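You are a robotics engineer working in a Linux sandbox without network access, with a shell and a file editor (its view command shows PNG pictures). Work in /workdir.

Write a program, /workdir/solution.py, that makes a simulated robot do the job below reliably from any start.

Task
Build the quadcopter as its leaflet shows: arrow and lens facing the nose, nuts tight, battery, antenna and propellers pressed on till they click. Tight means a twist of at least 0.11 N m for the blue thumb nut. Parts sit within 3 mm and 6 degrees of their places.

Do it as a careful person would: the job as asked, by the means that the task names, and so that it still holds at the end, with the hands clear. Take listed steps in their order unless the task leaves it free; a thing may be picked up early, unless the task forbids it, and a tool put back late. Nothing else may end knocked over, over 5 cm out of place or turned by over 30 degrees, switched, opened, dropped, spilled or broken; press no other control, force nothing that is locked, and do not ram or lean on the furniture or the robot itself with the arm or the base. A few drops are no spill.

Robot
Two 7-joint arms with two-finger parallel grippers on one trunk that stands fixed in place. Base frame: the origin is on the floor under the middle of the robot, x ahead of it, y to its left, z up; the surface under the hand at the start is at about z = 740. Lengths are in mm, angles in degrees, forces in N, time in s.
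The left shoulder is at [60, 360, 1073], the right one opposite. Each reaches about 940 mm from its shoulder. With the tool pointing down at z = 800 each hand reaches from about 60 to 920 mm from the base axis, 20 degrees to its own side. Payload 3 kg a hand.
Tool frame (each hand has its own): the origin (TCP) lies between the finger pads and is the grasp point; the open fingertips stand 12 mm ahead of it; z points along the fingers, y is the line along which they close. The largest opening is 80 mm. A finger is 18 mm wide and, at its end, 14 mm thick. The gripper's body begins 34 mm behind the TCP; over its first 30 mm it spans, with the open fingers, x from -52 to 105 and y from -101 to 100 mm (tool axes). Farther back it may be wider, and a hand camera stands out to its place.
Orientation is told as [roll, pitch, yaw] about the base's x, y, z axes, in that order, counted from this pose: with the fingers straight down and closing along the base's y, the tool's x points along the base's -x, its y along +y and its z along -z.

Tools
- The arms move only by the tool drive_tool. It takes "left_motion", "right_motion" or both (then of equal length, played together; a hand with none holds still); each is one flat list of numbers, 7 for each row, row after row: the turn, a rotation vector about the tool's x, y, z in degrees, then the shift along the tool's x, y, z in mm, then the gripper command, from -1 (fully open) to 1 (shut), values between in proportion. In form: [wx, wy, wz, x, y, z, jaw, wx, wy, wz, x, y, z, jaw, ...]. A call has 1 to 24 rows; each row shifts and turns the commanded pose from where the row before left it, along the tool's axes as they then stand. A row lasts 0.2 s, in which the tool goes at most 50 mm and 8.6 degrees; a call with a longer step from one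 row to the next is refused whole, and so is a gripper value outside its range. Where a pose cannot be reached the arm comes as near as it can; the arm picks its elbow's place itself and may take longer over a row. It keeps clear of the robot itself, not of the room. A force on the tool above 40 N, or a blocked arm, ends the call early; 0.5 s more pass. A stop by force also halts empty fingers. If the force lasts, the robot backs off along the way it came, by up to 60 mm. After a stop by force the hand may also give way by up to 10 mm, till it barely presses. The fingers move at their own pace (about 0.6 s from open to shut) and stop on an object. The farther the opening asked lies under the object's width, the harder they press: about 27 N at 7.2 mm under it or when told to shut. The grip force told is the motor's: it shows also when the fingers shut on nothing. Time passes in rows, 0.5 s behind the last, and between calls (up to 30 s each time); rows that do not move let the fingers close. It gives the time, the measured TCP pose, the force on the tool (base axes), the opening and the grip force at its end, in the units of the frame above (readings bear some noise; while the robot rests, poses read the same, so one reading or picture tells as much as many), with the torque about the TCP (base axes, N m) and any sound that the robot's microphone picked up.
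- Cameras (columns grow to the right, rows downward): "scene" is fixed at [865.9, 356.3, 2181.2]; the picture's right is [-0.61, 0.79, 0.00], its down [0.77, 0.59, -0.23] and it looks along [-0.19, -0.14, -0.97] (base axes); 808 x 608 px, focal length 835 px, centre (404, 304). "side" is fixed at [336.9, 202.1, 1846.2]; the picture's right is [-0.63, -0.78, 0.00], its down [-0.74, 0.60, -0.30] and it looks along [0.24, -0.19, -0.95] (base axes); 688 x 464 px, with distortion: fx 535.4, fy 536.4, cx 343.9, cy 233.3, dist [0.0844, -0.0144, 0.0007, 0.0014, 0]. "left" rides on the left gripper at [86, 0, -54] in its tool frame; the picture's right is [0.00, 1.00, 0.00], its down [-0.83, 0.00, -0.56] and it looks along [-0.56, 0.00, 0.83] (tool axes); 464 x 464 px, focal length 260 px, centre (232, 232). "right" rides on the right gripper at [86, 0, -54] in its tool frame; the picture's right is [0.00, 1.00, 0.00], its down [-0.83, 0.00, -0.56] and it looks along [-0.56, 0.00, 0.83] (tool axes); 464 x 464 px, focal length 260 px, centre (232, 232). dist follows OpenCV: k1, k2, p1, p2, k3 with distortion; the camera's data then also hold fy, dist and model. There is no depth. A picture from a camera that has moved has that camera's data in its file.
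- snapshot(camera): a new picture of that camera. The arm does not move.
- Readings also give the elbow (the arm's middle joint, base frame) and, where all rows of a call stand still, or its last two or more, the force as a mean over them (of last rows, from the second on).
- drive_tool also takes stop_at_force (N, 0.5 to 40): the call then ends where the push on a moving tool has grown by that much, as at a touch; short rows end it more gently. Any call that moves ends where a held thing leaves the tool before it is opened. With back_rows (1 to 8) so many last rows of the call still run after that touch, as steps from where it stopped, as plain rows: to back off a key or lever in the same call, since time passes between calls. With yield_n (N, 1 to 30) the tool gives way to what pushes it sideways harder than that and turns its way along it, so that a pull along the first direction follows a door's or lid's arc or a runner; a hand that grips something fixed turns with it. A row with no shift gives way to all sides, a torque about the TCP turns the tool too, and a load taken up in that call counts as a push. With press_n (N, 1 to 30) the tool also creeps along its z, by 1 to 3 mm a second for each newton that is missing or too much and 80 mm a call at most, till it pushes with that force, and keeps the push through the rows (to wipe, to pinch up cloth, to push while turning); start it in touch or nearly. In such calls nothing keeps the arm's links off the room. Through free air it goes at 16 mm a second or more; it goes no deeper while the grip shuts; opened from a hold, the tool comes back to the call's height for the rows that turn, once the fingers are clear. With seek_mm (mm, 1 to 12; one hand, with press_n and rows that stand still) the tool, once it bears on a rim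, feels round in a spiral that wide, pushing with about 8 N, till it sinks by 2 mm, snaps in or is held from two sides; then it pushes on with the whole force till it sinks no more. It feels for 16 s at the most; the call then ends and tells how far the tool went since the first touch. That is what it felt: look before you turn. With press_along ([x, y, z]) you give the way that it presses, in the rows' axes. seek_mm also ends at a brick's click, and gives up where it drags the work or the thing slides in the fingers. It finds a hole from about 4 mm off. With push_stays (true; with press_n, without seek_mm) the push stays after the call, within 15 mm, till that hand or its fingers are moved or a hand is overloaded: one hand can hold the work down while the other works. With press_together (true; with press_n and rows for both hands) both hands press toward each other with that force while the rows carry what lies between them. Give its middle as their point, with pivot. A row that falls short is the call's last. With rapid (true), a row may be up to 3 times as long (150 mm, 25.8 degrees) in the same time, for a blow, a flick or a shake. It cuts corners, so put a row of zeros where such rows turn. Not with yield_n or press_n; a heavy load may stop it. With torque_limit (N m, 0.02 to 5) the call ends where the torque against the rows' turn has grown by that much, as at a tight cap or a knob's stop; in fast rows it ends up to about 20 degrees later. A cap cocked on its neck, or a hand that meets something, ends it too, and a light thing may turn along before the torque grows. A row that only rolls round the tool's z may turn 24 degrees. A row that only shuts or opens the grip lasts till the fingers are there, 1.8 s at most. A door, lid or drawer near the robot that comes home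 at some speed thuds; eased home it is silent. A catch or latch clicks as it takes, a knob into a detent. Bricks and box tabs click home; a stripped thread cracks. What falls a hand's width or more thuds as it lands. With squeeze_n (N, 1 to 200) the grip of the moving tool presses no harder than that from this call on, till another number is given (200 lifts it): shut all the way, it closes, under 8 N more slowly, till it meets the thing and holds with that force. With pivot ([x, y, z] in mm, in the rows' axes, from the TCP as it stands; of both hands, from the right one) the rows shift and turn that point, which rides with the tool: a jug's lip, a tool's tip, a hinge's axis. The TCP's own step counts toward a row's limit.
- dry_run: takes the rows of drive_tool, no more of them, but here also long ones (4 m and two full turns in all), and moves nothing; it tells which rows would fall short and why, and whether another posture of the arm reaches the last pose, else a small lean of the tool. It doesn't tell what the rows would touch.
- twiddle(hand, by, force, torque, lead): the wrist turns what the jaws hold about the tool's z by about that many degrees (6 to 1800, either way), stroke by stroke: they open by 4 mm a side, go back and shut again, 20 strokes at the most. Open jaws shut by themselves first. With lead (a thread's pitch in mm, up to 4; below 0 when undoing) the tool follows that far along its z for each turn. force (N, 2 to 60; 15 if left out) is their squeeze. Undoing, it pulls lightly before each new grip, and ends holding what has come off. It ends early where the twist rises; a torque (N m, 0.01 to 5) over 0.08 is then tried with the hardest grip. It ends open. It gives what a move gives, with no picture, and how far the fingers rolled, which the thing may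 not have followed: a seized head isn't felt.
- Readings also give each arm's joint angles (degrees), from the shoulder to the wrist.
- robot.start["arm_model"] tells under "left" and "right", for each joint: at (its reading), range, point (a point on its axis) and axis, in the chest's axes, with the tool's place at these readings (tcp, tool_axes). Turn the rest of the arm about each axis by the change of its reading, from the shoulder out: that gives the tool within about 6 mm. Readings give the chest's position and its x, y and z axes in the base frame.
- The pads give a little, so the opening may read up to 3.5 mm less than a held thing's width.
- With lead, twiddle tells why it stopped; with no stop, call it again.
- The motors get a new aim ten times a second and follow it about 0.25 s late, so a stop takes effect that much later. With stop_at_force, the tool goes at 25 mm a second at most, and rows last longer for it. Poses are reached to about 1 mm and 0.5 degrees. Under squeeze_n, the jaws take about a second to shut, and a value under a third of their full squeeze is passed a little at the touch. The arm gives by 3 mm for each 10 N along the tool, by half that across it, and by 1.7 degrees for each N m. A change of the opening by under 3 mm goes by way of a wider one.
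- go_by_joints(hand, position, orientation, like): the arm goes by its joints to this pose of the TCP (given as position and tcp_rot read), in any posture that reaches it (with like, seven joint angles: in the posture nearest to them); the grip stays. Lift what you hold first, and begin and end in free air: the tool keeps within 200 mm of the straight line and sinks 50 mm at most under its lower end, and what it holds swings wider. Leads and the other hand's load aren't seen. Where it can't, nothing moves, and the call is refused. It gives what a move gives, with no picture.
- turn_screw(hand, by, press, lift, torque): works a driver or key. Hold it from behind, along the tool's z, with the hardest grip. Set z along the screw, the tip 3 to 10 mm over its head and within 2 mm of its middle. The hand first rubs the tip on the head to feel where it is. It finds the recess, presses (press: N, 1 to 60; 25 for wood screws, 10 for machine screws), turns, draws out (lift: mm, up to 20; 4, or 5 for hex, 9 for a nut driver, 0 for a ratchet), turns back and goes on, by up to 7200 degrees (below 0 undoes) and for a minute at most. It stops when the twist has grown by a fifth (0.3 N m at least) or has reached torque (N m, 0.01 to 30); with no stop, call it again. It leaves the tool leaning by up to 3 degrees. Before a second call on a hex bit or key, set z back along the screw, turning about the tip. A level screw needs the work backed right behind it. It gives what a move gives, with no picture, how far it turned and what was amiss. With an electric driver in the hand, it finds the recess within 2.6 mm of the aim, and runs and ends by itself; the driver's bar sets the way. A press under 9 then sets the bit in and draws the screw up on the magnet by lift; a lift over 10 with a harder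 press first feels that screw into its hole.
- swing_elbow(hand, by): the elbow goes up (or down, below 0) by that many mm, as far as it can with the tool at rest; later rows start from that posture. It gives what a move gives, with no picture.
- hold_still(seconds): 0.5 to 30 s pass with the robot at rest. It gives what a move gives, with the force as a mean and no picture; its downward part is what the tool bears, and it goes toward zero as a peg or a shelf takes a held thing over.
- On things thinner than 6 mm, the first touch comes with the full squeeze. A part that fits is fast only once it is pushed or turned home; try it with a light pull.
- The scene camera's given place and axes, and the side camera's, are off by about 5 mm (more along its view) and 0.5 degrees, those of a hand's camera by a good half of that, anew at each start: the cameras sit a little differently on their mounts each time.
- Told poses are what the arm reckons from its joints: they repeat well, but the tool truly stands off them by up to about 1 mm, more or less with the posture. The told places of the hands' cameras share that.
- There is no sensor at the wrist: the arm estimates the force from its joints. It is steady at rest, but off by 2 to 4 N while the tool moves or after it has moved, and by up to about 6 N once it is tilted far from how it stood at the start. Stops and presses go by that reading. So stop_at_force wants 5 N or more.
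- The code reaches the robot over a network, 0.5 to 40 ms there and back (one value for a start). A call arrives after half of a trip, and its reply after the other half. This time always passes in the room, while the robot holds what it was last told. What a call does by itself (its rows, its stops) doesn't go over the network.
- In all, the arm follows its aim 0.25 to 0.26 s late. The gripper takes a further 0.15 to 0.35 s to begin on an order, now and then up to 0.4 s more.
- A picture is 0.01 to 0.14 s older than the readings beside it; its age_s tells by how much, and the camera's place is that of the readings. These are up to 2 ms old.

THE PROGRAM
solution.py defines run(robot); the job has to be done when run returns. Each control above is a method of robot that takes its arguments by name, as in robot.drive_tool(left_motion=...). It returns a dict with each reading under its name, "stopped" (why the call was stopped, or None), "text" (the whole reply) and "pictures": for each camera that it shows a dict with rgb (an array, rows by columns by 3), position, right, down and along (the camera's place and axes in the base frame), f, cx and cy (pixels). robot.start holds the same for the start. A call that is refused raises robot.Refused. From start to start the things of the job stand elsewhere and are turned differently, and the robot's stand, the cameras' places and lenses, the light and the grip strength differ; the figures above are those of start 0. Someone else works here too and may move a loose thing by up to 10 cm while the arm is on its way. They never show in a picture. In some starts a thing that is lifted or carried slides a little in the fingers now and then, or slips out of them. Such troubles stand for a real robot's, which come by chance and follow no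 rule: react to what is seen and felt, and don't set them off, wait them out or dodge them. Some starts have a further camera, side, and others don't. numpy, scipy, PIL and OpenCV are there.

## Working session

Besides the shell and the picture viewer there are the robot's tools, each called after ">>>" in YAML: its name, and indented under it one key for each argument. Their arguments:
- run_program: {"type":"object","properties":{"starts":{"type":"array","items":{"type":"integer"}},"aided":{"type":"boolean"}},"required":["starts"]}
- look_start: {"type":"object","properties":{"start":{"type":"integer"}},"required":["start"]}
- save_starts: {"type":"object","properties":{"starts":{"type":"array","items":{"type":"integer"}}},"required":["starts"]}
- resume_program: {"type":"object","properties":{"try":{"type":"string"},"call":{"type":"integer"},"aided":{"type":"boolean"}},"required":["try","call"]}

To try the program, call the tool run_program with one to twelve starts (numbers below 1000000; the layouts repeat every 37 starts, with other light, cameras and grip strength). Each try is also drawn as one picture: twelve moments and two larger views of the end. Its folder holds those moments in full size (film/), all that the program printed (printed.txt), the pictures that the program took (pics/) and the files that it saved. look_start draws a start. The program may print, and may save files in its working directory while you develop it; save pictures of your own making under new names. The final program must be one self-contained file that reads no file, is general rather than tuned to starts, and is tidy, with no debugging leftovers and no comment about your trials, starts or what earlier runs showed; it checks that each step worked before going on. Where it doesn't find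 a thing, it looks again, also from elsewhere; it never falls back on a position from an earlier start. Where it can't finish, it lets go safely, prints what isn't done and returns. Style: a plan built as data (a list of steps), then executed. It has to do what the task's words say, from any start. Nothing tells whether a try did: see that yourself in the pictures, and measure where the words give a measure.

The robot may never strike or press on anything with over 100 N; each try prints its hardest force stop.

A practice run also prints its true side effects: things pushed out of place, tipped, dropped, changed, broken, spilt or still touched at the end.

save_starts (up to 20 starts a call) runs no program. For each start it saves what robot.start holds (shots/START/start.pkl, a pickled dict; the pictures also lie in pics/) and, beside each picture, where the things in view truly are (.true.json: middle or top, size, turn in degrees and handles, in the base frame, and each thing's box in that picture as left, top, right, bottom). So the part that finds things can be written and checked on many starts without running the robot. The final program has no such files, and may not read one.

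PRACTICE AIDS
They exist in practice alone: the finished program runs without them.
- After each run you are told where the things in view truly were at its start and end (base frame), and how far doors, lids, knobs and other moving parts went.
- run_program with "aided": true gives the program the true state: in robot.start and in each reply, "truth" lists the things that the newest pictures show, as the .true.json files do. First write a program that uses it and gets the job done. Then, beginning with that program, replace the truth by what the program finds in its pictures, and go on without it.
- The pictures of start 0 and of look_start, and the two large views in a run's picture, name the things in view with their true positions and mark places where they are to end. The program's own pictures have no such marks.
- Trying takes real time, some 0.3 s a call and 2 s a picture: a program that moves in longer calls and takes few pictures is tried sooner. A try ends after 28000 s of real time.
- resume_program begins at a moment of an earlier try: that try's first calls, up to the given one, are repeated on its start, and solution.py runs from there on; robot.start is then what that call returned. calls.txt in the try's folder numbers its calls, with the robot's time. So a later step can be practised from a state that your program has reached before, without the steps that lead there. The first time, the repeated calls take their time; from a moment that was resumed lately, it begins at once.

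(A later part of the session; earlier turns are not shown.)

```bash
cd /workdir && ls src tmp | head -150 && wc -l src/*.py solution.py && cat src/h_moves.py
```

```text
src:
a_geometry.py
b_parts.py
c_vision.py
d_search.py
e_hand.py
f_kit.py
g_bench.py
h_moves.py
i_job.py

tmp:
ba.pkl
ba.py
ba2.pkl
ba3.pkl
cal0.py
col.py
common.py
d_search_B.py
ed.py
ed1.py
ed10.py
ed11.py
ed12.py
ed13.py
ed14.py
ed15.py
ed16.py
ed17.py
ed18.py
ed19.py
ed2.py
ed20.py
ed21.py
ed22.py
ed23.py
ed3.py
ed4.py
ed5.py
ed6.py
ed7.py
ed8.py
ed9.py
final_A.py
final_B.py
furn_11_1.0.png
furn_13_1.0.png
furn_16_1.0.png
furn_17_1.0.png
furn_22_1.0.png
furn_23_1.0.png
furn_26_1.0.png
furn_26_1.15.png
furn_31_1.0.png
furn_31_1.15.png
furn_4_1.0.png
furn_61_1.0.png
furn_6_1.0.png
furn_7_1.0.png
lib.py
libold.py
m.png
m2.png
m3.png
models0.py
o1.txt
o2.txt
r1.py
r2.py
r3.py
relief0.pkl
relief14.pkl
relief21.pkl
relief25.pkl
relief4.pkl
relief7.pkl
rep.py
rows0.pkl
rows13.pkl
s2.png
s36.pkl
sh.py
sheet.png
sheet2.png
src_0035
src_0200
src_2000
src_2020
src_2145
src_A
src_B
st.py
sub.py
surveys.pkl
t1.py
t10.py
t11.py
t12.py
t13.py
t14.py
t15.py
t16.py
t17.py
t18.py
t18l.py
t18old.py
t19.py
t2.py
t20.py
t21.py
t22.py
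t23.py
t24.py
t25.py
t26.py
t27.py
t28.py
t29.py
t3.py
t30.py
t31.py
t32.py
t33.py
t34.py
t35.py
t35old.py
t36.py
t37.py
t38.py
t39.py
t4.py
t40.py
t41.py
t42.py
t43.py
t44.py
t45.py
t46.py
t47.py
t48.py
t5.py
t50.py
t51.py
t52.py
t53.py
t54.py
t55.py
t56.py
t57.py
   158 src/a_geometry.py
   109 src/b_parts.py
   234 src/c_vision.py
   209 src/d_search.py
   167 src/e_hand.py
   147 src/f_kit.py
   174 src/g_bench.py
   651 src/h_moves.py
   306 src/i_job.py
  2113 solution.py
  4268 total


# ---------------------------------------------------------------- finding, taking and setting down parts

Grasp = collections.namedtuple('Grasp', 'hand on_part width opening swing cost')
Push = collections.namedtuple('Push', 'hand start opening way ends cost')
BEARABLE, HOPELESS = 100, 200
SLIDES = (0, 0, 0), (0, 3, 0), (0, 7, 0), (3, 0, 0), (-3, 0, 0), (0, 0, 5), (0, 0, -5), (0, 2, 12), (0, 2, -12)


def together(hands, goals):
    """Moves both hands at once."""
    paths = [hand.poses([goal]) for hand, goal in zip(hands, goals)]
    count = max(map(len, paths)) + 2
    paths = [path + path[-1:] * (count - len(path)) for path in paths]
    for first in range(0, count, 24):
        reply = hands[0].robot.drive_tool(**{hand.name + '_motion': hand.rows(path[first:first + 24])
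                                             for hand, path in zip(hands, paths)})
        for hand, path in zip(hands, paths):
            hand.read(reply)
            hand.aim = hand.tcp if hand.halted(path[:first + 24][-1]) else path[:first + 24][-1]
        if reply['stopped']:
            return


def bites(kind, T, width):
    """Whether both pads come well down the part's sides with the tool at pose T on it."""
    x, y, z = apply(inv(T), kind.top - (0, 0, 3)).T
    between = y[(np.abs(x) < 9) & (z < np.minimum(12.5, 18 - np.abs(x)))]
    return len(between) > 0 and np.ptp(between) > width - 4.5


@functools.cache
def holds(kind, any_way):
    """The tool's poses on a part: upright ones, those that serve to stand a toppled one up, or all.

    Each comes with a cost, the width there, the width that the open fingers must clear, and the swing by which
    the part falls in line with fingers that are skew or off its middle as they shut. The cheapest comes first."""
    skews, leans = (0,), [(0 if kind is kind.upright else 44, 0)]
    if any_way:
        leans = list(itertools.product((0, 10, -10, 20, -20, 30, -30, 38, 45), (0, 7, -7)))
        most = 0 if kind.period == ROUND else 60 if 'propeller' in kind.name else 30
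        skews = range(-most, most + 1, 15)
    turns, found = range(0, 360, ROUND if kind.period == ROUND else 180), []
    for grip, turn, skew, (pitch, roll) in itertools.product(kind.grips + any_way * kind.spare, turns, skews, leans):
        x, y, z, yaw, width = grip
        T = backed(tool(x, y, z - 8, yaw + turn + skew, pitch, roll), 8)
        T = raised(T, z - 12.5 + max(abs(pitch) - 25, 0) / 30 - apply(T, finger_points(width + 10))[:, 2].min())
        points = apply(inv(T), kind.top)
        between = points[(np.abs(points[:, 0]) < 11) & (points[:, 2] < 15), 1]
        span = max(width, 2 * np.abs(between).max(initial=0) * bool(skew))
        swing = flat(x, y, 0, skew) @ flat(-x, -y, 0)
        cost = (abs(pitch) + 4 * abs(roll) + 2 * abs(skew)) / 8 + 3 * (grip not in kind.grips)
        if roll and not bites(kind, inv(swing) @ T, width):
            continue
        if span < 71 and (any_way or T[:3, 2] @ kind.rest[:3, 2] < 0):
            found.append((cost + 6 * bool(skew), T, width, span, swing))
        if span < 56 and any_way and roll == x == y == 0 and kind.shape.high[2] < 30:
            found += [(cost + 8, shifted(T, by), width, 70, shifted(swing, by))
                      for by in np.outer(BOTH, T[:3, 1]) * (70 - span) / 2]
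    return sorted(found, key=lambda hold: hold[0])


def most_upright(kind, on_part):
    """The most upright pose in which a hand that holds a part at `on_part` can set it down at the origin."""
    rests = [tool(0, 0, 0, 0, pitch) @ inv(on_part) for pitch in range(-44, 47, 2)]
    gripper = np.vstack([finger_points(40), BODY_POINTS[BODY_POINTS[:, 2] > -55] + (0, 0, 7)])
    points = np.vstack([kind.shape.points[::8], apply(on_part, gripper)])
    rests = [shifted(T, (*-T[:2, 3], -apply(T, points)[:, 2].min())) for T in rests]
    return min(rests, key=lambda T: tilt_of(T) + apply(T, kind.top.mean(0))[2])


@functools.cache
def pinches(kind, up):
    """Holds on a part that lies askew, in whose axes `up` points up; those that set it upright cost less."""
    up, found = unit(np.array(up)), []
    axes = [axis for axis in (*np.eye(3), unit(np.cross(up, (1e-6, 0, 1)))) if abs(axis @ up) < 0.4]
    for axis, sense, lean in itertools.product(axes, BOTH, (0, 18, -18, 33, -33, 47, -47)):
        axes, ahead = np.eye(4), unit(np.cross(up, sense * axis))
        axes[:3, :3] = np.array([ahead, sense * axis, np.cross(ahead, sense * axis)]).T
        axes = axes @ pose(rot=(0, lean, 0))
        points = apply(inv(axes), kind.shape.points)
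        stations = np.arange(points[:, 0].min() + 7, points[:, 0].max() - 3, 7)
        for along, bite in itertools.product(stations, (8, 13, 19, 25)):
            band = points[np.abs(points[:, 0] - along) < 9]
            tip = band[:, 2].min(initial=1e3) + bite
            x, y, z = band[band[:, 2] < tip].T
            if len(y) == 0 or not 4 < np.ptp(y) < 66:
                continue
            sides = [np.c_[x, z][touch & (z > tip - 21)] for touch in (y < y.min() + 0.8, y > y.max() - 0.8)]
            if min(map(len, sides)) == 0:
                continue
            low, high = np.max([side.min(0) for side in sides], 0), np.min([side.max(0) for side in sides], 0)
            if (high > low).all() and abs((low + high)[0] / 2 - along) < 5 and low[1] < tip - 4:
                T = axes @ pose((along, (y.min() + y.max()) / 2, tip - 12.5))
                rest = most_upright(kind, T)
                cost = (4 + abs(lean) / 16 + abs(along - points[:, 0].mean()) / 20 + 20 / (tip - low[1])
                        + np.interp(tilt_of(rest), (0, 15, 50, 180), (0, 2, 20, 40))
                        + apply(rest, kind.shape.points)[:, 2].min() / 2)
                found.append((cost, T, np.ptp(y), np.ptp(y), np.eye(4)))
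    return sorted(found + holds(kind, True), key=lambda hold: hold[0])


def beside(part):
    """Ways to stand a finger next to the part: the pose, the opening, the way that it then faces, and a cost.

    It faces the part with its flat side or, to rake it towards the robot, with its narrow one."""
    for yaw, pitch in itertools.product(range(0, 360, 10), (0, 15, -15, 30, -30, 38, 45, 50)):
        T = backed(tool(0, 0, 6, 0, pitch), 8)
        T = raised(T, 2 - apply(T, FINGER_POINTS)[:, 2].min())
        axes, slant = flat(*part.T[:2, 3], TABLE, yaw), np.radians(pitch)
        x, y, z = apply(inv(axes) @ part.T, part.kind.top).T
        sheared = x + (z - 6) * np.tan(slant)
        for along, sense in itertools.product(np.linspace(x.min(), x.max(), 9)[1:-1], BOTH):
            band = np.abs(sheared - along) < 14 / np.cos(slant)
            for opening, face in ((0, 14), (80, -40), (80, 54)) * bool(band.any() and pitch < 50):
                aside = sense * ((sense * y[band]).min() - 7 - face)
                yield axes @ shifted(T, (along, aside, 0)), opening, sense * axes[:3, 1], 0
        sense = -np.sign(axes[0, 0])
        for across in np.linspace(y.min(), y.max(), 9)[1:-1] if abs(axes[0, 0]) > 0.6 else ():
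            for opening, finger in ((0, 0), (40, 27), (40, -27), (80, 47), (80, -47)):
                band = np.abs(np.abs(y - across + finger) - opening / 2 - 7) < 12
                along = sense * ((sense * sheared[band]).min(initial=99) - 9 / np.cos(slant) - 6)
                yield axes @ shifted(T, (along, across - finger, 0)), opening, sense * axes[:3, 0], 12


def pushed(part, pushes, friction):
    """About where the part comes to lie after each of some pushes of one length; points are complex numbers here."""
    plane, shape = np.array([1, 1j, 0]), part.kind.shape
    normals, foot = (shape.left + shape.right) @ plane, shape.points[shape.points[:, 2] < 1] @ plane
    rim = np.flatnonzero((np.abs(normals) > 0.5) & (shape.points[:, 2] < 10))
    rim, middle, spread = rim[::len(rim) // 200 + 1], foot.mean(), 2 * foot.var()
    tips, sides, ways = (np.array([(apply(push.start, (0, 0, 8)), push.start[:3, 1], unit(push.way))
                                   for push in pushes]) @ plane).T
    fingers = np.array([[push.opening / 2 + 7] for push in pushes])
    turns = np.full(len(pushes), part.T[:3, 0] @ plane)
    places = part.T[:3, 3] @ plane + turns * middle
    for gone in np.arange(0, np.linalg.norm(pushes[0].way), 2):
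        arms = np.outer(turns, shape.points[rim] @ plane - middle)
        seen = (arms + (places - tips - gone * ways)[:, None]) / sides[:, None]
        touch = (np.abs(seen.imag) < 9) & (np.abs(np.abs(seen.real) - fingers) < 7)
        arm = (arms * touch).sum(1) / np.maximum(touch.sum(1), 1)
        normal = -np.exp(1j * np.angle(turns * (touch @ normals[rim])))
        sticking = ways - 1j * arm * (ways * arm.conj()).imag / (spread + np.abs(arm) ** 2)
        force = normal * np.exp(1j * np.clip(np.angle(sticking / normal), -friction, friction))
        spin = (force * arm.conj()).imag / spread
        give = np.maximum(((force + 1j * spin * arm) / normal).real, 0.5)
        size = 2.1 * touch.any(1) * np.maximum((ways / normal).real, 0) / give
        places, turns = places + size * force, turns * np.exp(1j * size * spin)
    return [flat(place.real, place.imag, TABLE, np.angle(turn, deg=True))
            for place, turn in zip(places - turns * middle, turns)]


class Handler:
    """Both hands at the bench; one works while the other is parked."""

    def __init__(self, robot):
        self.hands = [Hand(robot, 'left'), Hand(robot, 'right')]
        self.bench = Bench()
        self.site, self.surveys, self.setbacks, self.in_doubt = None, 0, 0, False

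    # ---- moving about

    def travel(self, hand, goal, lowest=100):
        """Takes the hand to the goal on the lowest way that is clear."""
        for other in self.hands:
            if other is not hand:
                self.park(other)
        self.follow(hand, goal, lowest)

    def park(self, hand):
        if np.linalg.norm((hand.parking - hand.tcp)[:3, 3]) > 20:
            self.follow(hand, hand.parking, 160)
            if abs(hand.reply[hand.name + '_joint angles'][2]) > 100:
                hand.unwind()

    def follow(self, hand, goal, lowest):
        """Takes the hand to the goal, anew from where it is if the arm falls short."""
        for _ in range(3):
            corners, risky = self.route(hand, goal, lowest)
            done = hand.go(*corners, still=2, **({'stop_at_force': 10} if risky else {}))
            hand.aim = hand.tcp
            if done or np.linalg.norm((goal - hand.tcp)[:3, 3]) < 8:
                return
            if hand.reply['stopped']:
                raise Blocked(f'the {hand.name} hand was stopped on its way: {hand.reply["stopped"]}')
            note('SHORT', brief(hand), hand.reply[hand.name + '_joint angles'], offset_of(goal @ DOWN))
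            if 'stretched' not in hand.reply['text']:
                hand.unwind()
        raise Setback(f'the {hand.name} hand falls short of its goal')

    def route(self, hand, goal, lowest):
        """The corners of the best way to the goal, and whether it may come into things."""
        room = self.bench.room(hand.held)
        load = apply(hand.in_hand, hand.held.kind.shape.points[::6]) if hand.held else np.zeros((0, 3))
        opening, home, best = max(hand.width, hand.opening), np.array([420, 100 * hand.side, 0]), None
        for detour, height in itertools.product((0, 120, 240), (40, 70, 100, 130, 170, 220, 280, 340)):
            ends = [backed(T, max(TABLE + max(height, lowest) - T[2, 3], 0) / -T[2, 2]) for T in (hand.aim, goal)]
            inner = [shifted(T, detour * (T[0, 3] > 520) * unit((home - T[:3, 3]) * (1, 1, 0))) for T in ends]
            corners = [ends[0], *inner, ends[1], goal]
            poses = hand.poses(corners, 12)
            across = [T for T in poses if min(np.linalg.norm((T - end)[:2, 3]) for end in ends) > 30
                      and T[2, 3] > min(end[2, 3] for end in ends) - 1] or poses[-1:]
            depths = room.depth(poses, opening, load)
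            depth = depths.max() - max(depths[0], depths[-1])
            stretches = [hand.stretch(T) for T in poses]
            cost = (20 * depth + room.depth(across, opening, load, wide=True).max() + (height + detour) / 30
                    + room.cramping(hand, across) / 3 + max(300 - min(stretches), 0) / 4
                    + np.interp(max(stretches), (700, 712, 800), (0, 24, 2000)))
            if best is None or cost < best[0]:
                best = cost, corners, depth > 2 or depths.max() - depths[0] > 6
        _, corners, risky = best
        return [T for T, before in zip(corners, [hand.aim] + corners) if not np.allclose(T, before)] or [goal], risky

    # ---- looking

    def look(self, hand):
        view = hand.look()
        if hand.held:
            self.check_load(hand, view)
        return view

    def survey(self):
        """Pairs of views of the whole table from both hands, from other places each time."""
        back, aside = ((0, 0), (30, 70), (15, -70))[self.surveys % 3]
        self.surveys += 1
        for hand in self.hands:
            hand.opening = 80.0
            if hand.tcp[2, 3] < TABLE + 200:
                self.park(hand)
        together(self.hands, [raised(hand.aim, max(TABLE + 345 - hand.aim[2, 3], 0)) for hand in self.hands])
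        pairs = []
        for x, pitch, *ys in ((420, 20, 420, -140), (420, 20, 140, -420), (625, 10, 140, -420), (625, 10, 420, -140)):
            views = []
            for half in (-25, 25):
< truncated lines 398-567 >
...(Grasp(hand, on_part, width, opening, swing, cost))
                    bound = min(bound, cost + 4)
        return sorted(found, key=lambda grasp: grasp.cost)

    def pushes(self, part, bound):
        """The pushes that the hands can give the part with a finger, and that cost less than the bound."""
        whole, room, options = self.bench.room(), self.bench.room(part), []
        for (G, opening, way, effort), hand in itertools.product(beside(part), self.hands):
            approach = [backed(G, by) for by in (0, 35, 100)]
            if effort < bound and hand.reaches(G) and hand.reaches(approach[-1]):
                cost = (tilt_of(G @ DOWN) / 16 + self.strain(hand, G) / 2 + 10 * whole.depth(approach, opening).max()
                        + 8 * part.failures(inv(part.T) @ G) + effort)
                if cost < bound:
                    cost += room.cramping(hand, approach) / 3
                    cost += min(room.depth(approach, opening, wide=True).max(), 40) / 10
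                    options += [Push(hand, G, opening, apply(flat(0, 0, 0, turn), way), None, cost)
                                for turn in (0, 35, -35)]
        for length in (20, 35, 50, 75, 110):
            options = [push._replace(way=length * unit(push.way), cost=push.cost + 0.7) for push in options]
            outcomes = zip(*[options and pushed(part, options, friction) for friction in (0.7, 0.4, 1.1)])
            options = [push._replace(ends=ends) for push, ends in zip(options, outcomes)
                       if push.hand.reaches(shifted(push.start, push.way))
                       and not room.near.at(apply(ends[0], part.kind.top)).any()]
            yield from (push for push in options if np.abs(offset_of(inv(part.T) @ push.ends[0])).max() > 8)

    def hardship(self, part, T, room, bound=np.inf):
        """What it costs to take the part from pose T. Beyond what is bearable this grows but slowly, with that cost
        and with the way to the drone's site, so that pushes can work towards a grasp."""
        most = bound if bound < BEARABLE else BEARABLE * np.exp(min(bound - BEARABLE, 120) / 30)
        cost = min([grasp.cost for grasp in self.grasps(part, T, room=room, bound=most)] + [BEARABLE * np.exp(4)])
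        way = np.linalg.norm((T - self.site)[:2, 3])
        return cost if cost < BEARABLE else BEARABLE + 30 * np.log(cost / BEARABLE) + way / 2

    def best_push(self, part):
        """The push after which the part would be easiest to take, if that is better than taking it now."""
        room, best, seen = self.bench.room(part), None, set()
        bound = self.hardship(part, part.T, room)
        for push in sorted(self.pushes(part, min(bound - 8, BEARABLE)), key=lambda push: push.cost):
            end = tuple(np.rint(np.r_[push.ends[0][:2, 3] / 20, yaw_of(push.ends[0]) % part.kind.period / 15]))
            away = max(T[0, 3] for T in push.ends) - part.T[0, 3]
            cost = push.cost + 4 + max(away / 20, away / 2 * (part.T[0, 3] > 800))
            if end in seen or cost > bound:
                continue
            depth = room.depth([shifted(push.start, share * push.way) for share in (0, 0.3, 0.65, 1)], push.opening)
            if depth.max() < depth[0] + 0.5:
                seen.add(end)
                for T, turn in zip(push.ends, (0, -8, 8)):
                    if cost < bound:
                        cost += self.hardship(part, T @ flat(0, 0, 0, turn), room, 3 * (bound - cost)) / 3
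                if cost < bound:
                    best, bound = push._replace(cost=cost), cost
        return best

    # ---- taking and setting down

    def approach(self, hand, part, on_part, opening):
        """Brings the fingers down to a pose on a loose part, watching it on the way; gives that pose."""
        hand.opening, planned, views = opening, part.T, []
        part.failed.append(on_part)
        for distance in (100, 40):
            if not views:
                self.travel(hand, backed(part.T @ on_part, distance))
            elif not hand.go(backed(part.T @ on_part, distance), step=20, stop_at_force=14) and hand.reply['stopped']:
                hand.go(backed(hand.aim, 40), step=15)
                raise Blocked(f'the hand met something over the {part.kind.name}')
            views.append(hand.look())
            if not self.sight(part, views):
                self.seek_loose(hand, part)
                raise Setback(f'the {part.kind.name} is not where it was')
            if np.abs(offset_of(inv(planned) @ part.T)).max() > 7:
                raise Setback(f'the {part.kind.name} has moved')
        G = part.T @ on_part
        hand.go(backed(G, 8), step=8, still=0, stop_at_force=7) and hand.go(G, step=2.5, stop_at_force=7)
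        note('down', offset_of(inv(part.T @ on_part) @ hand.tcp), hand.force, hand.reply['stopped'])
        if apply(inv(G), hand.tcp[:3, 3])[2] < -2.5:
            hand.go(backed(G, 60), step=15)
            raise Blocked(f'a finger came down on something beside the {part.kind.name}')
        return G

    def push(self, part, push):
        """Pushes a part with a finger, and looks where it has come to lie."""
        hand = push.hand
        note('push', part.kind.name, hand.name, offset_of(push.start @ DOWN), push.opening, push.way, offset_of(inv(part.T) @ push.ends[0]), push.cost)
        G = self.approach(hand, part, inv(part.T) @ push.start, push.opening)
        hand.go(shifted(G, push.way), step=4, stop_at_force=8)
        note('pushed', (hand.tcp - G)[:3, 3], hand.force, hand.reply['stopped'])
        clear = shifted(hand.aim, -6 * unit(push.way))
        hand.go(clear, backed(clear, 70), step=10)
        part.T = push.ends[0]
        self.seek_loose(hand, part)
        if part not in self.bench.loose:
            raise Setback(f'the {part.kind.name} is not to be seen after a push')

    def take(self, part, grasp):
        hand, on_part = grasp.hand, grasp.on_part
        G, part.fallen = self.approach(hand, part, on_part, grasp.opening), askew(part.T)
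        hand.set_jaws(0)
        note('shut', hand.width, grasp.width, hand.force)
        skew = yaw_of(grasp.swing)
        if not grasp.width - 4.5 < hand.width < (grasp.opening - 5 if skew else grasp.width + 3):
            hand.set_jaws(grasp.opening)
            hand.go(backed(G, 60), step=15)
            raise Setback(f'the fingers missed the {part.kind.name}')
        view, options = hand.look(), []
        middle, across = apply(on_part, (0, 0, 8)), hand.tcp[:3, 1]
        for share, slid in itertools.product(np.linspace(0, 1, 6), (0, 5, -5)) if skew else ((0, 0),):
            T = part.T @ pose(middle, (0, 0, -share * skew)) @ pose(-middle) @ grasp.swing
            T = shifted(T, across * (across @ (hand.tcp - G)[:3, 3]) + slid * unit(hand.tcp[:3, 0] * (1, 1, 0)))
            slack = 0.5 + abs(skew) / 15, 0.5 + abs(skew) / 15, 0.4, 0.7 if on_part[2, 1] ** 2 < 1e-3 else 5, 0.2, 3
            slack = (1.5, 1.5, 1.5, 5, 5, 5) if askew(T) else slack
            options += [(T, 0.35), part.kind.fit(T, [view], slack, self.bench.around(part))]
        note('held', [(offset_of(inv(part.T) @ T), s, offset_of(inv(T) @ hand.tcp @ DOWN)) for T, s in [max(options, key=lambda o: o[1])]][0])
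        part.T = max(options, key=lambda option: option[1])[0]
        hand.held, hand.in_hand, hand.grip_width, hand.balks = part, inv(hand.tcp) @ part.T, hand.width, 0
        hand.grip_outline = Outline(part.kind.shape, part.T, view, self.bench.around(part)).learn(part.T)
        part.failed.pop()
        hand.go(raised(hand.aim, 12), step=6, still=0)

    def check_load(self, hand, view):
        """Follows the held part in the fingers by the edges that it showed when taken, and hides it in the view."""
        part = hand.held
        if hand.width < hand.grip_width - 4:
            raise Setback(f'the {part.kind.name} slipped out')
        expected, outline = hand.tcp @ hand.in_hand, hand.grip_outline.in_view(view)
        if len(outline.points) > 15:
            options, slack = [], (2, 0.5, 3, 1, 4, 0.01 if part.kind.period == ROUND else 2)
            for x, z, pitch in SLIDES:
                T = hand.tcp @ pose((x, 0, z), (0, pitch, 0)) @ hand.in_hand
                for reach in (2, 1.5) if not options else (7, 4, 2.5, 1.5):
                    T = align([outline], T, expected, slack, reach)
                options.append((outline.support(T).mean() - 0.04 * bool(options), T))
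            support, T = max(options, key=lambda option: option[0])
            shift = np.linalg.norm(outline.project(T)[0] - outline.project(expected)[0], axis=1).mean()
            note('load', offset_of(inv(expected) @ T), support, shift, len(outline.points))
            if support > 0.4 and shift > 0.45:
                note('SLID', offset_of(inv(hand.tcp) @ T @ inv(hand.in_hand)))
                hand.in_hand = inv(hand.tcp) @ T
        part.T = hand.tcp @ hand.in_hand
        view.hidden.append(part.thing)

    def let_go(self, hand, rise=45):
        part, hand.held = hand.held, None
        part.T = hand.tcp @ hand.in_hand
        hand.set_jaws(hand.grip_width + 9)
        hand.go(backed(hand.aim, 15), step=5, still=0)
        hand.go(backed(hand.aim, rise - 15), step=15)
        return part

    def set_down(self, hand, T):
        """Lays the held part on the table at pose T."""
        self.travel(hand, raised(T @ inv(hand.in_hand), 22), 40)
        self.look(hand)
        G = T @ inv(hand.in_hand)
        hand.go(raised(G, 6), step=8, still=0, stop_at_force=7) and hand.go(raised(G, -1.3), step=1.2, stop_at_force=6)
        note('touch', offset_of(inv(T) @ hand.tcp @ hand.in_hand), hand.force, hand.reply['stopped'])
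        if (hand.tcp - G)[2, 3] > 4 + 6 * hand.held.fallen + 2 * hand.balks ** 2:
            hand.balks += 1
            self.bench.furniture.add(apply(raised(T, 10), hand.held.kind.top))
            hand.go(raised(G, 60), step=12)
            raise Blocked(f'something lies where the {hand.held.kind.name} was to be laid')
        part = self.let_go(hand, 70)
        part.T, part.failed = levelled(part.T), []
        if askew(T):
            self.seek_loose(hand, part, fallen=True)
        elif not self.sight(part, [hand.look()]):
            self.seek_loose(hand, part)
            raise Setback(f'the {part.kind.name} did not stay where it was laid')

    def free_place(self, hand, goals=None):
        """A pose on the table for the held part, clear of all else and of the drone's site, and easy to reach again."""
        part, on_part, room = hand.held, inv(hand.in_hand), self.bench.room(hand.held)
        rest = most_upright(part.kind, on_part) if part.fallen else np.eye(4)
        space = Relief(room.near.heights).add(apply(self.site, DRONE.top)).distances()
        options = np.array(list(itertools.product(range(280, 720, 20), range(-440, 441, 20), range(0, 360, 30))), float)
        points = apply(rest, part.kind.top[::len(part.kind.top) // 40])
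        clearance = np.zeros(len(options))
        for yaw in range(0, 360, 30):
            rows = options[:, 2] == yaw
            clearance[rows] = space.at(options[rows, None, :2] + turned(points[:, :2], yaw)).min(1)
        to_site = np.linalg.norm(options[:, :2] - self.site[:2, 3], axis=1)
        from_here = np.linalg.norm(options[:, :2] - part.T[:2, 3], axis=1)
        costs = (np.maximum(60 - clearance, 0) / 5 + from_here / 200 + to_site / 150
                 + np.abs(wrap(options[:, 2] - yaw_of(part.T @ inv(rest)))) / 180
                 + 1e3 * ((clearance < 8) | (to_site < 160 * (part.kind.name == 'antenna'))))
        best, tried = None, 0
        for index in np.argsort(costs):
            if best and (costs[index] > best[0] or tried > 400) or costs[index] > 1e3:
                break
            T = flat(*options[index, :2], TABLE, options[index, 2]) @ rest
            G = T @ on_part
            if hand.reaches(G) and hand.reaches(backed(G, 100)):
                again = self.grasps(part, T, None if askew(T) else goals or [T], room, HOPELESS)
                tried += 1 + 9 * askew(T)
                cost = (costs[index] + 10 * room.depth([G, backed(G, 40)], hand.grip_width + 9).max()
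                        + (room.cramping(hand, [G]) + 2 * self.strain(hand, G) + (again[0].cost if again else 99)) / 3)
                if best is None or cost < best[0]:
                    best = cost, T
        note('place', part.kind.name, best and (best[0], offset_of(best[1]), offset_of(best[1] @ on_part @ DOWN)), tried)
        return best[1] if best else levelled(part.T @ inv(rest)) @ rest

    def shift(self, part, goals=None):
        """Moves a part, taken in any way, to a free place; an awkward one is first pushed to lie better."""
        for tries_left in (3, 2, 1, 0):
            options = self.grasps(part, part.T)
            cost = min([grasp.cost for grasp in options] + [HOPELESS])
            awkward = not askew(part.T) and cost > (16 if part.kind is part.kind.upright else 50)
            push = tries_left and awkward and self.best_push(part)
            if not push:
                break
            self.push(part, push)
        if not options or options[0].cost > HOPELESS * max(self.setbacks - 2, 1):
            if not part.sighted:
                self.seek_loose(self.nearest_hand(part.T), part)
            raise Setback(f'the {part.kind.name} is out of reach')
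        grasp = options[0]
        note('shift', part.kind.name, grasp.hand.name, offset_of(grasp.on_part @ DOWN), yaw_of(grasp.swing), grasp.cost)
        self.take(part, grasp)
        self.set_down(grasp.hand, self.free_place(grasp.hand, goals))

    def stand_up(self, hand):
        """Sets the toppled part that the hand holds on its foot."""
        part, rest = hand.held, hand.held.kind.rest
        part.kind, part.T, part.failed, hand.in_hand = part.kind.upright, part.T @ rest, [], hand.in_hand @ rest
        hand.grip_outline.refer_to(rest)
        self.set_down(hand, self.free_place(hand))

    def set_upright(self):
        """Moves each part that lies askew to a free place, again and again till it stands upright."""
        for part in list(self.bench.loose):
            for tries_left in range(5, -1, -1):
                if part in self.bench.loose and askew(part.T):
                    if not tries_left:
                        raise Setback(f'the {part.kind.name} does not come upright')
                    self.shift(part)

    def free_hands(self):
        """After a setback, lays down what a hand still holds, or looks for what has slipped out of it."""
        for hand in self.hands:
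            part = hand.held
            if part:
                hand.set_jaws(0)
                part.T = levelled(hand.tcp @ hand.in_hand)
                if hand.width > hand.grip_width - 4:
                    self.set_down(hand, self.free_place(hand))
                else:
                    hand.held, hand.opening = None, 50
                    self.seek_loose(hand, part, fallen=True)
```

```bash
cd /workdir && grep -n "710\|712\|690" src/*.py; cat tmp/t63.py; cat tmp/t64.py; cat runs/046_start36/printed.txt | head -80
```

```text
src/e_hand.py:76:        return ahead and abs(self.spin(T)) < 170 and 200 < self.stretch(T) < 710 and self.leans_well(T)
src/h_moves.py:209:                    + np.interp(max(stretches), (700, 712, 800), (0, 24, 2000)))
src/h_moves.py:378:        stretch = np.interp(hand.stretch(G), (600, 690, 710), (0, 2, 9))
import sys; A=sys.argv[1:]; sys.argv=sys.argv[:1]
exec(open('tmp/t18.py').read())
d=pickle.load(open('tmp/s36.pkl','rb'))
job=Dry(types.SimpleNamespace(start=START)); job.moves=0; job.bench.furniture=Relief(d['furn']); job.site=flat(442,1,740,16)
job.bench.loose=[Part(KINDS[k],T) for k,T in d['loose'] if k=='green propeller' and T[0,3]>650 or T[0,3]>900]
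part=[p for p in job.bench.loose if p.T[0,3]>900][0]
op=Dry.push
def push(s,part,p): print('   start',offset_of(p.start@DOWN).round(),'stretch',round(p.hand.stretch(p.start)),[offset_of(T)[[0,1,5]].round() for T in p.ends]); op(s,part,p)
Dry.push=push
t=time.time(); job.shift(part); print(offset_of(part.T),time.time()-t)
exec(open('tmp/t63.py').read().split('op=Dry.push')[0])
h=job.hands[1]; whole=job.bench.room(); R=[]
print(h.shoulder)
for G,opening,way,effort in beside(part):
    if not effort: continue
    ap=[backed(G,b) for b in (0,35,100)]
    fing=whole.near.depth(apply(G,finger_points(opening))).max(); body=whole.far.depth(apply(G,BODY_POINTS))
    pitch=np.degrees(np.arctan2(G[2,0],-G[2,2]))
    R.append((max(h.stretch(G)-710,0)+max(fing,body.max()),round(h.stretch(G)),round(h.spin(G)),h.reaches(G),round(fing,1),round(body.max(),1),BODY_POINTS[body.argmax()].round().tolist(),G[:3,3].round().tolist(),round(yaw_of(G@DOWN)),round(pitch),opening,whole.depth(ap,opening).round(1).tolist(),round(job.bench.room(part).cramping(h,ap))))
R=[r for r in R if abs(r[2])<175]
R.sort(key=lambda r:r[0])
for r in R[:25]: print(*r[1:])
print(job.bench.furniture.at(np.array([[x,y] for y in (-302.,-400.,-440) for x in (985,990,993,996,999)])))
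180 45 706 134 [ 935. -350.  756.] every row is in reach
180 45 710 134 [ 940. -350.  756.] every row is in reach
180 45 713 134 [ 943. -350.  756.] every row is in reach
180 45 716 134 [ 946. -350.  756.] every row is in reach
180 45 719 134 [ 949. -350.  756.] every row is in reach
180 45 722 134 [ 952. -350.  756.] right hand would fall short: row 15 (row 15: the arm is stretched; short by 3.0 mm and 1.0 degrees; no clear posture reaches the last pose from here)
160 50 706 114 [ 935. -350.  756.] every row is in reach
160 50 710 114 [ 939. -350.  756.] every row is in reach
160 50 713 114 [ 942. -350.  756.] every row is in reach
160 50 716 114 [ 945. -350.  756.] every row is in reach
160 50 719 114 [ 949. -350.  756.] every row is in reach
160 50 722 114 [ 952. -350.  756.] right hand would fall short: row 14 (row 14: the arm is stretched; short by 4.0 mm and 2.0 degrees; no clear posture reaches the last pose from here)
195 45 706 149 [ 934. -350.  756.] every row is in reach
195 45 710 149 [ 939. -350.  756.] every row is in reach
195 45 713 149 [ 942. -350.  756.] every row is in reach
195 45 716 149 [ 945. -350.  756.] every row is in reach
195 45 719 149 [ 948. -350.  756.] every row is in reach
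195 45 722 149 [ 951. -350.  756.] right hand would fall short: row 16 (row 16: joint 2 at its end (1 is at the shoulder); short by 3.0 mm and 1.0 degrees; no clear posture reaches the last pose from here)
0 -30 706 -46 [ 922. -350.  756.] every row is in reach
0 -30 710 -46 [ 926. -350.  756.] every row is in reach
0 -30 713 -46 [ 929. -350.  756.] every row is in reach
0 -30 716 -46 [ 932. -350.  756.] every row is in reach
0 -30 719 -46 [ 936. -350.  756.] every row is in reach
0 -30 722 -46 [ 939. -350.  756.] every row is in reach
-20 -30 706 -66 [ 918. -350.  756.] every row is in reach
-20 -30 710 -66 [ 922. -350.  756.] every row is in reach
-20 -30 713 -66 [ 925. -350.  756.] every row is in reach
-20 -30 716 -66 [ 928. -350.  756.] every row is in reach
-20 -30 719 -66 [ 931. -350.  756.] every row is in reach
-20 -30 722 -66 [ 934. -350.  756.] right hand would fall short: row 7 (row 7: the arm is stretched; short by 3.0 mm and 0.0 degrees; no clear posture reaches the last pose from here)
drive 660 [ 891.4 -385.   770. ] [-1.2  1.5  1.  -0.   0.   0. ] [-0.2  0.9  1.1] [-16.8, 72.9, 14.1, 63.6, -70.8, 1.0, -127.6] time: 26.4 | left_position: [344.4, 499.8, 1119.4] | left_tcp_rot: [0.0, -0.1, 0.1] | left_contact_force: [1.3, -0.8, 1.4] | left_mean force: [1.53, -0.8, 1.22] | left_wrist_torque: [0.13, 0.21, -0.06] | left_gri
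drive 690 [ 923.1 -385.   770. ] [-1.2  1.5  0.7 -0.1 -0.   0. ] [ 0.3 -1.2  0.5] [-18.6, 81.4, 24.6, 52.1, -63.3, 8.2, -144.1] time: 28.8 | left_position: [344.3, 499.9, 1119.4] | left_tcp_rot: [0.0, -0.1, 0.1] | left_contact_force: [1.8, -0.2, -0.4] | left_mean force: [1.68, -0.02, -0.24] | left_wrist_torque: [0.02, 0.21, -0.03] | left_
drive 706 [ 940. -385.  770.] [-1.   1.7  0.6 -0.1 -0.   0.1] [-1.7 -0.8 -1.5] [-17.4, 87.7, 30.3, 42.0, -58.6, 12.8, -154.4] time: 30.6 | left_position: [344.4, 499.8, 1119.4] | left_tcp_rot: [0.0, -0.1, 0.1] | left_contact_force: [0.3, -0.7, 1.0] | left_mean force: [0.78, -0.64, 1.01] | left_wrist_torque: [-0.02, 0.1, 0.01] | left_gri
drive 710 [ 944.2 -385.   770. ] [-1.4  1.8  0.7 -0.1 -0.   0. ] [-0.9 -0.4 -1.9] [-16.5, 89.8, 32.0, 38.4, -57.0, 14.2, -157.6] time: 32.0 | left_position: [344.3, 499.8, 1119.4] | left_tcp_rot: [0.0, -0.1, 0.1] | left_contact_force: [0.2, -0.9, 0.4] | left_mean force: [0.28, -0.6, 0.4] | left_wrist_torque: [0.16, 0.11, 0.08] | left_gripp
drive 713 [ 947.4 -385.   770. ] [-1.5  1.8  0.5 -0.1 -0.   0. ] [-0.9 -1.  -1.2] [-15.6, 91.7, 33.4, 35.0, -55.5, 15.5, -160.5] time: 33.3 | left_position: [344.3, 499.9, 1119.3] | left_tcp_rot: [0.0, -0.1, 0.1] | left_contact_force: [-0.4, -0.8, 0.8] | left_mean force: [-0.3, -0.94, 0.68] | left_wrist_torque: [0.17, 0.15, 0.06] | left_gr
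drive 716 [ 950.5 -385.   770. ] [-1.3  1.8  0.8 -0.1 -0.   0.1] [ 0.   0.2 -0.4] [-13.6, 95.0, 35.5, 28.8, -52.6, 17.6, -165.4] time: 34.6 | left_position: [344.4, 499.8, 1119.4] | left_tcp_rot: [0.0, -0.1, 0.1] | left_contact_force: [0.0, 0.3, 0.9] | left_mean force: [-0.07, -0.17, 1.06] | left_wrist_torque: [0.03, 0.09, 0.03] | left_gri
drive 719 [ 953.7 -385.   770. ] [-1.6  1.4  0.1 -0.1  0.1 -0.2] [-0.6 -0.8 -0.5] [-6.3, 94.6, 15.0, 25.1, -19.8, 16.2, -177.0] time: 36.5 | left_position: [344.3, 500.0, 1119.4] | left_tcp_rot: [0.0, -0.1, 0.1] | left_contact_force: [0.5, 0.1, 1.0] | left_mean force: [0.12, 0.11, 0.45] | left_wrist_torque: [0.05, 0.2, -0.01] | left_gripp
```

```bash
cd /workdir && sed -n 232,412p src/h_moves.py; sed -n 50,100p src/e_hand.py
```

```text
        pairs = []
        for x, pitch, *ys in ((420, 20, 420, -140), (420, 20, 140, -420), (625, 10, 140, -420), (625, 10, 420, -140)):
            views = []
            for half in (-25, 25):
                eyes = [tool(x - back, y + aside + half, TABLE + 420, 0, pitch) for y in ys]
                together(self.hands, [T @ pose(-hand.camera.nominal[:3, 3]) for hand, T in zip(self.hands, eyes)])
                views.append([hand.look() for hand in self.hands])
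            pairs += zip(*views)
        return pairs

    def calibrate(self, hand, part):
        """Finds the error of the hand camera's mount from views of a large part with the wrist turned three ways."""
        room, views = self.bench.room(), []
        inwards = unit((hand.shoulder - part.T[:3, 3]) * (1, 1, 0))
        for turn, height in ((75, 95), (0, 150), (-75, 95)):
            places = [shifted(tool(*part.T[:2, 3], TABLE + height, hand.bearing(part.T[:3, 3]) + turn * hand.side),
                              back * (inwards + (0, 0, 0.3))) for back in range(0, 300, 20)]
            self.travel(hand, next(T for T in places if hand.reaches(T) and room.depth([T], 80, wide=True)[0] == 0))
            views.append(hand.look())
        self.find_near(part, views, least=0.18)
        return calibrate(part.kind.shape, part.T, views)

    def explore(self, step):
        """Finds the furniture and all parts, and calibrates the cameras."""
        pairs = self.survey()
        views = [view for pair in pairs for view in pair]
        for hand in self.hands:
            balance([view for view in views if view.camera is hand.camera])
        found = search(KINDS['frame'], Mosaic(views, *TABLE_TOP), least=0.18)
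        if not found:
            raise Setback('the frame is not to be seen')
        frame = found[0]
        self.bench.loose = [frame]
        self.bench.furniture = furniture(pairs, relief_of(found))
        for hand in self.hands[::-1]:
            frame.T, support = self.calibrate(hand, frame)
            if support < 0.4:
                hand.camera.error = np.eye(4)
                raise Setback(f'the {hand.name} camera could not be calibrated')
        self.bench.loose = []
        self.take_stock(pairs)

    def take_stock(self, pairs):
        """Finds the loose parts and the furniture in a survey's views, which it gives."""
        bench = self.bench
        views = [view for pair in pairs for view in pair]
        if bench.built and self.find_near(drone := bench.drone(), best_views(views, self.site[:3, 3])):
            bench.move_drone(drone.T)
        mosaic, known, bench.loose = Mosaic(views, *TABLE_TOP), bench.loose, []
        for kind in KINDS.values():
            wanted = kind.count - sum(part.kind is kind for part in bench.built.values())
            if wanted:
                bench.loose += search(kind, mosaic, bench.parts(), wanted, missed=bench.missed)
        for earlier in known:
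            alike = [part for part in bench.parts() if part.kind.name == earlier.kind.name]
            same = [part for part in alike if np.linalg.norm((part.T - earlier.T)[:2, 3]) < 12]
            if same:
                same[0].failed = earlier.failed
            elif len(alike) < earlier.kind.upright.count:
                bench.loose.append(earlier)
        bench.furniture = furniture(pairs, relief_of(bench.parts()))
        return views

    def find_near(self, part, views, taken=(), **options):
        """Searches the views for a part round its last known place, apart from the taken ones; tells if it is there."""
        found = search(part.kind.upright, mosaic_round(views, part.T), taken, **options)
        if found:
            part.kind, part.T = found[0].kind, found[0].T
        return bool(found)

    def sight(self, part, views):
        """Refines a loose part's pose from close views; tells whether it lies where it was thought to."""
        slack = (4, 4, 4, 6, 6, 6) if askew(part.T) else (6, 6, 0.45, 0.15, 0.15, 10)
        prior = part.T if askew(part.T) else levelled(part.T)
        T, support = part.kind.fit(part.T, views, slack, self.bench.around(part), prior=prior)
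        last = Outline(part.kind.shape, T, views[-1], self.bench.around(part)).support(T)
        note('sight', part.kind.name, offset_of(inv(part.T) @ T), support, last.mean())
        if len(last) < 10 or min(support, last.mean()) < (0.35 if askew(part.T) else 0.45):
            return False
        part.T, part.sighted = T, True
        return True

    def views_of(self, hand, point):
        """Gives more and more views of a point's surroundings, from above and then from other sides."""
        views = []
        for height, turn in ((190, 0), (230, 60), (230, -60)):
            self.travel(hand, self.lookout(hand, point, height, turn))
            views.append(self.look(hand))
            yield views

    def seek_loose(self, hand, part, fallen=False):
        """Finds a loose part again, however it lies, or else strikes it off, so that the whole table is searched."""
        others, kind = self.bench.parts(part), part.kind.upright
        taken = [other for other in others if other.kind.name == kind.name or other not in self.bench.loose]
        for views in self.views_of(hand, part.T[:3, 3]):
            if (kind.toppled or not fallen) and self.find_near(part, views, taken, least=0.55):
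                return
        if fallen or part.sighted or askew(part.T):
            score, T = tumbled(kind, mosaic_round(views, part.T), others, self.bench.furniture)
            if score > 0.38:
                part.kind, part.T = kind, T if askew(T) else levelled(T)
                return
        self.bench.loose.remove(part)
        self.bench.missed.append(part)

    def loose_part(self, kind, near):
        """The loose part of this kind that lies nearest to a pose."""
        def known():
            return [part for part in self.bench.loose if part.kind.upright is kind]
        if not known():
            views = self.take_stock(self.survey())
        missed = sorted((part for part in self.bench.missed if part.kind.upright is kind),
                        key=lambda part: part.sighted)
        if missed and not known():
            score, T = tumbled(kind, mosaic_round(views, missed[-1].T, 230), self.bench.parts(), self.bench.furniture)
            if score > 0.2:
                self.bench.loose.append(Part(kind, T))
                self.seek_loose(self.nearest_hand(T), self.bench.loose[-1], fallen=True)
                self.bench.furniture.heights *= Relief().add(apply(T, kind.shape.points)).grown(20).heights == 0
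                self.set_upright()
        if not known():
            for faint in search(kind, Mosaic(views, *TABLE_TOP), self.bench.parts(), 1, 0.2, self.bench.missed):
                self.bench.loose.append(faint)
                self.seek_loose(self.nearest_hand(faint.T), faint)
            self.set_upright()
        if not known():
            raise Setback(f'no {kind.name} is to be seen')
        return min(known(), key=lambda part: np.linalg.norm((part.T - near)[:2, 3]) + 100 * len(part.failed))

    def nearest_hand(self, T):
        return min(self.hands, key=lambda hand: np.linalg.norm((hand.tcp - T)[:2, 3]))

    def lookout(self, hand, point, height, turn):
        """A clear pose within reach from which the hand's camera sees the surroundings of the point."""
        room = self.bench.room(hand.held)
        yaw = hand.bearing(point) + turn
        inwards = unit((hand.shoulder - point) * (1, 1, 0))
        above = flat(*point[:2], TABLE + height, yaw) @ pose((30, 0, 0)) @ DOWN
        places = [shifted(above, back * (inwards + (0, 0, 0.6))) for back in range(0, 300, 20)]
        return next((T for T in places if hand.reaches(T) and room.depth([T], 80, wide=True)[0] == 0), places[-1])

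    # ---- choosing a grasp

    def strain(self, hand, G):
        """What it costs to have the hand at pose G, near the ends of its reach or across the other hand's side."""
        spin = np.interp(abs(hand.spin(G)), (0, 150, 170), (0, 1, 4))
        stretch = np.interp(hand.stretch(G), (600, 690, 710), (0, 2, 9))
        fold = np.interp(min(hand.stretch(G), hand.stretch(backed(G, 100))), (200, 260, 350), (12, 4, 0))
        return spin + stretch + max(spin - 1, 0) * max(stretch - 2, 0) + fold + max(-hand.side * G[1, 3], 0) / 50

    def grasps(self, part, T, goals=None, room=None, bound=np.inf):
        """The ways to take the part from pose T, best first: proper ones that also reach a goal, or else any."""
        room, found = room or self.bench.room(part), []
        among = pinches(part.kind, tuple(T[2, :3].round(2))) if askew(T) else holds(part.kind, not goals)
        for (effort, on_part, width, span, swing), hand in itertools.product(among, self.hands):
            if effort > bound:
                break
            G = T @ on_part
            if not (hand.reaches(G) and hand.reaches(backed(G, 100))):
                continue
            if goals and not any(hand.reaches(goal @ on_part) for goal in goals):
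                continue
            failures = part.failures(on_part)
            least = effort + 8 * failures + self.strain(hand, G)
            if least < bound and least + 10 * room.depth([G], min(span + 8, 80))[0] < bound + 30:
                way = [backed(G, by) for by in (0, 30, 60, 100)]
                least += 10 * max(room.depth([G], shut)[0] for shut in np.arange(width, span + 1, 20))
                jostles = not np.allclose(swing, np.eye(4)) and room.near.at(apply(T @ swing, part.kind.top)).any()
                least += room.cramping(hand, way) / 3 + 12 * jostles
                for spare in (14, 8):
                    opening = min(span + spare, 80)
                    cost = (least + (14 - spare) / 3 + 10 * (1 + failures) * room.depth(way, opening).max()
                            + min(room.depth(way, opening, wide=True).max(), 40) / 10)
                    found.append(Grasp(hand, on_part, width, opening, swing, cost))
                    bound = min(bound, cost + 4)
        return sorted(found, key=lambda grasp: grasp.cost)

    def pushes(self, part, bound):
        """The pushes that the hands can give the part with a finger, and that cost less than the bound."""
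        whole, room, options = self.bench.room(), self.bench.room(part), []
        for (G, opening, way, effort), hand in itertools.product(beside(part), self.hands):
    def bearing(self, p):
        return np.degrees(np.arctan2(p[1] - self.shoulder[1], p[0] - self.shoulder[0]))

    def spin(self, T):
        """How far the wrist is turned from the middle of its range at pose T."""
        return wrap(yaw_of(T @ DOWN) - self.bearing(T[:3, 3]) + 45 * self.side)

    def stretch(self, T):
        """The least distance from the shoulder to the wrist at pose T."""
        x, y, z = apply(inv(backed(T, 207)), self.shoulder)
        return np.hypot(np.hypot(x, y) - 88, z)

    def forearm(self, poses):
        """For each pose, points on the underside of the wrist and the forearm, with the elbow up."""
        axis = poses[:, :3, 2]
        flange = poses[:, :3, 3] - 207 * axis
        wrist = flange + 88 * unit(np.cross(axis, np.cross((self.shoulder - flange) * (1, 1, 0), axis)))
        back, distance = unit(self.shoulder - wrist), np.linalg.norm(self.shoulder - wrist, axis=1, keepdims=True)
        left = unit(np.cross(back, (0, 0, 1)))
        rise = np.arccos(np.clip((393 ** 2 + distance ** 2 - 327 ** 2) / (2 * 393 * distance), -1, 1))
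        along = np.cos(rise) * back + np.sin(rise) * np.cross(left, back)
        return wrist[:, None] + FOREARM_POINTS @ np.stack([along, -self.side * left, np.cross(left, along)], 1)

    def reaches(self, T):
        x, y, _ = backed(T, 207)[:3, 3]
        ahead = x > 180 - 0.6 * min(self.side * y, 0)
        return ahead and abs(self.spin(T)) < 170 and 200 < self.stretch(T) < 710 and self.leans_well(T)

    def leans_well(self, T):
        """Whether the tool does not point far back at the shoulder."""
        return T[:3, 2] @ unit((self.shoulder - T[:3, 3]) * (1, 1, 0)) < (0.55 if T[2, 2] < -0.7 else -0.5)

    def path(self, a, b, step=45.0):
        """Poses on the way from a to b, turning the way round that the wrist allows."""
        yaws = [self.spin(T) + self.bearing(T[:3, 3]) - 45 * self.side for T in (a, b)]
        leans = [rotvec(flat(0, 0, 0, -yaw) @ T @ DOWN) for yaw, T in zip(yaws, (a, b))]
        turn = abs(yaws[1] - yaws[0]) + np.linalg.norm(leans[1] - leans[0])
        n = int(np.ceil(max(np.linalg.norm(b[:3, 3] - a[:3, 3]) / step, turn / 8.2, 1)))
        return [flat(*(a[:3, 3] + s * (b[:3, 3] - a[:3, 3])), yaws[0] + s * (yaws[1] - yaws[0]))
                @ pose(rot=leans[0] + s * (leans[1] - leans[0])) @ DOWN for s in np.arange(1, n + 1) / n]

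    def rows(self, poses):
        steps = [inv(a) @ b for a, b in zip([self.aim] + poses, poses)]
        return [float(v) for step in steps for v in (*rotvec(step), *step[:3, 3], 1 - self.opening / 40)]

    def halted(self, goal):
        """Whether the last call was stopped, or fell short of the goal."""
        text, miss = self.reply['text'], np.abs(offset_of(inv(goal) @ self.tcp)).max()
        short = f'{self.name} hand out of reach' in text and miss > 5
        return bool(self.reply['stopped'] or 'is now the measured' in text or short)
```

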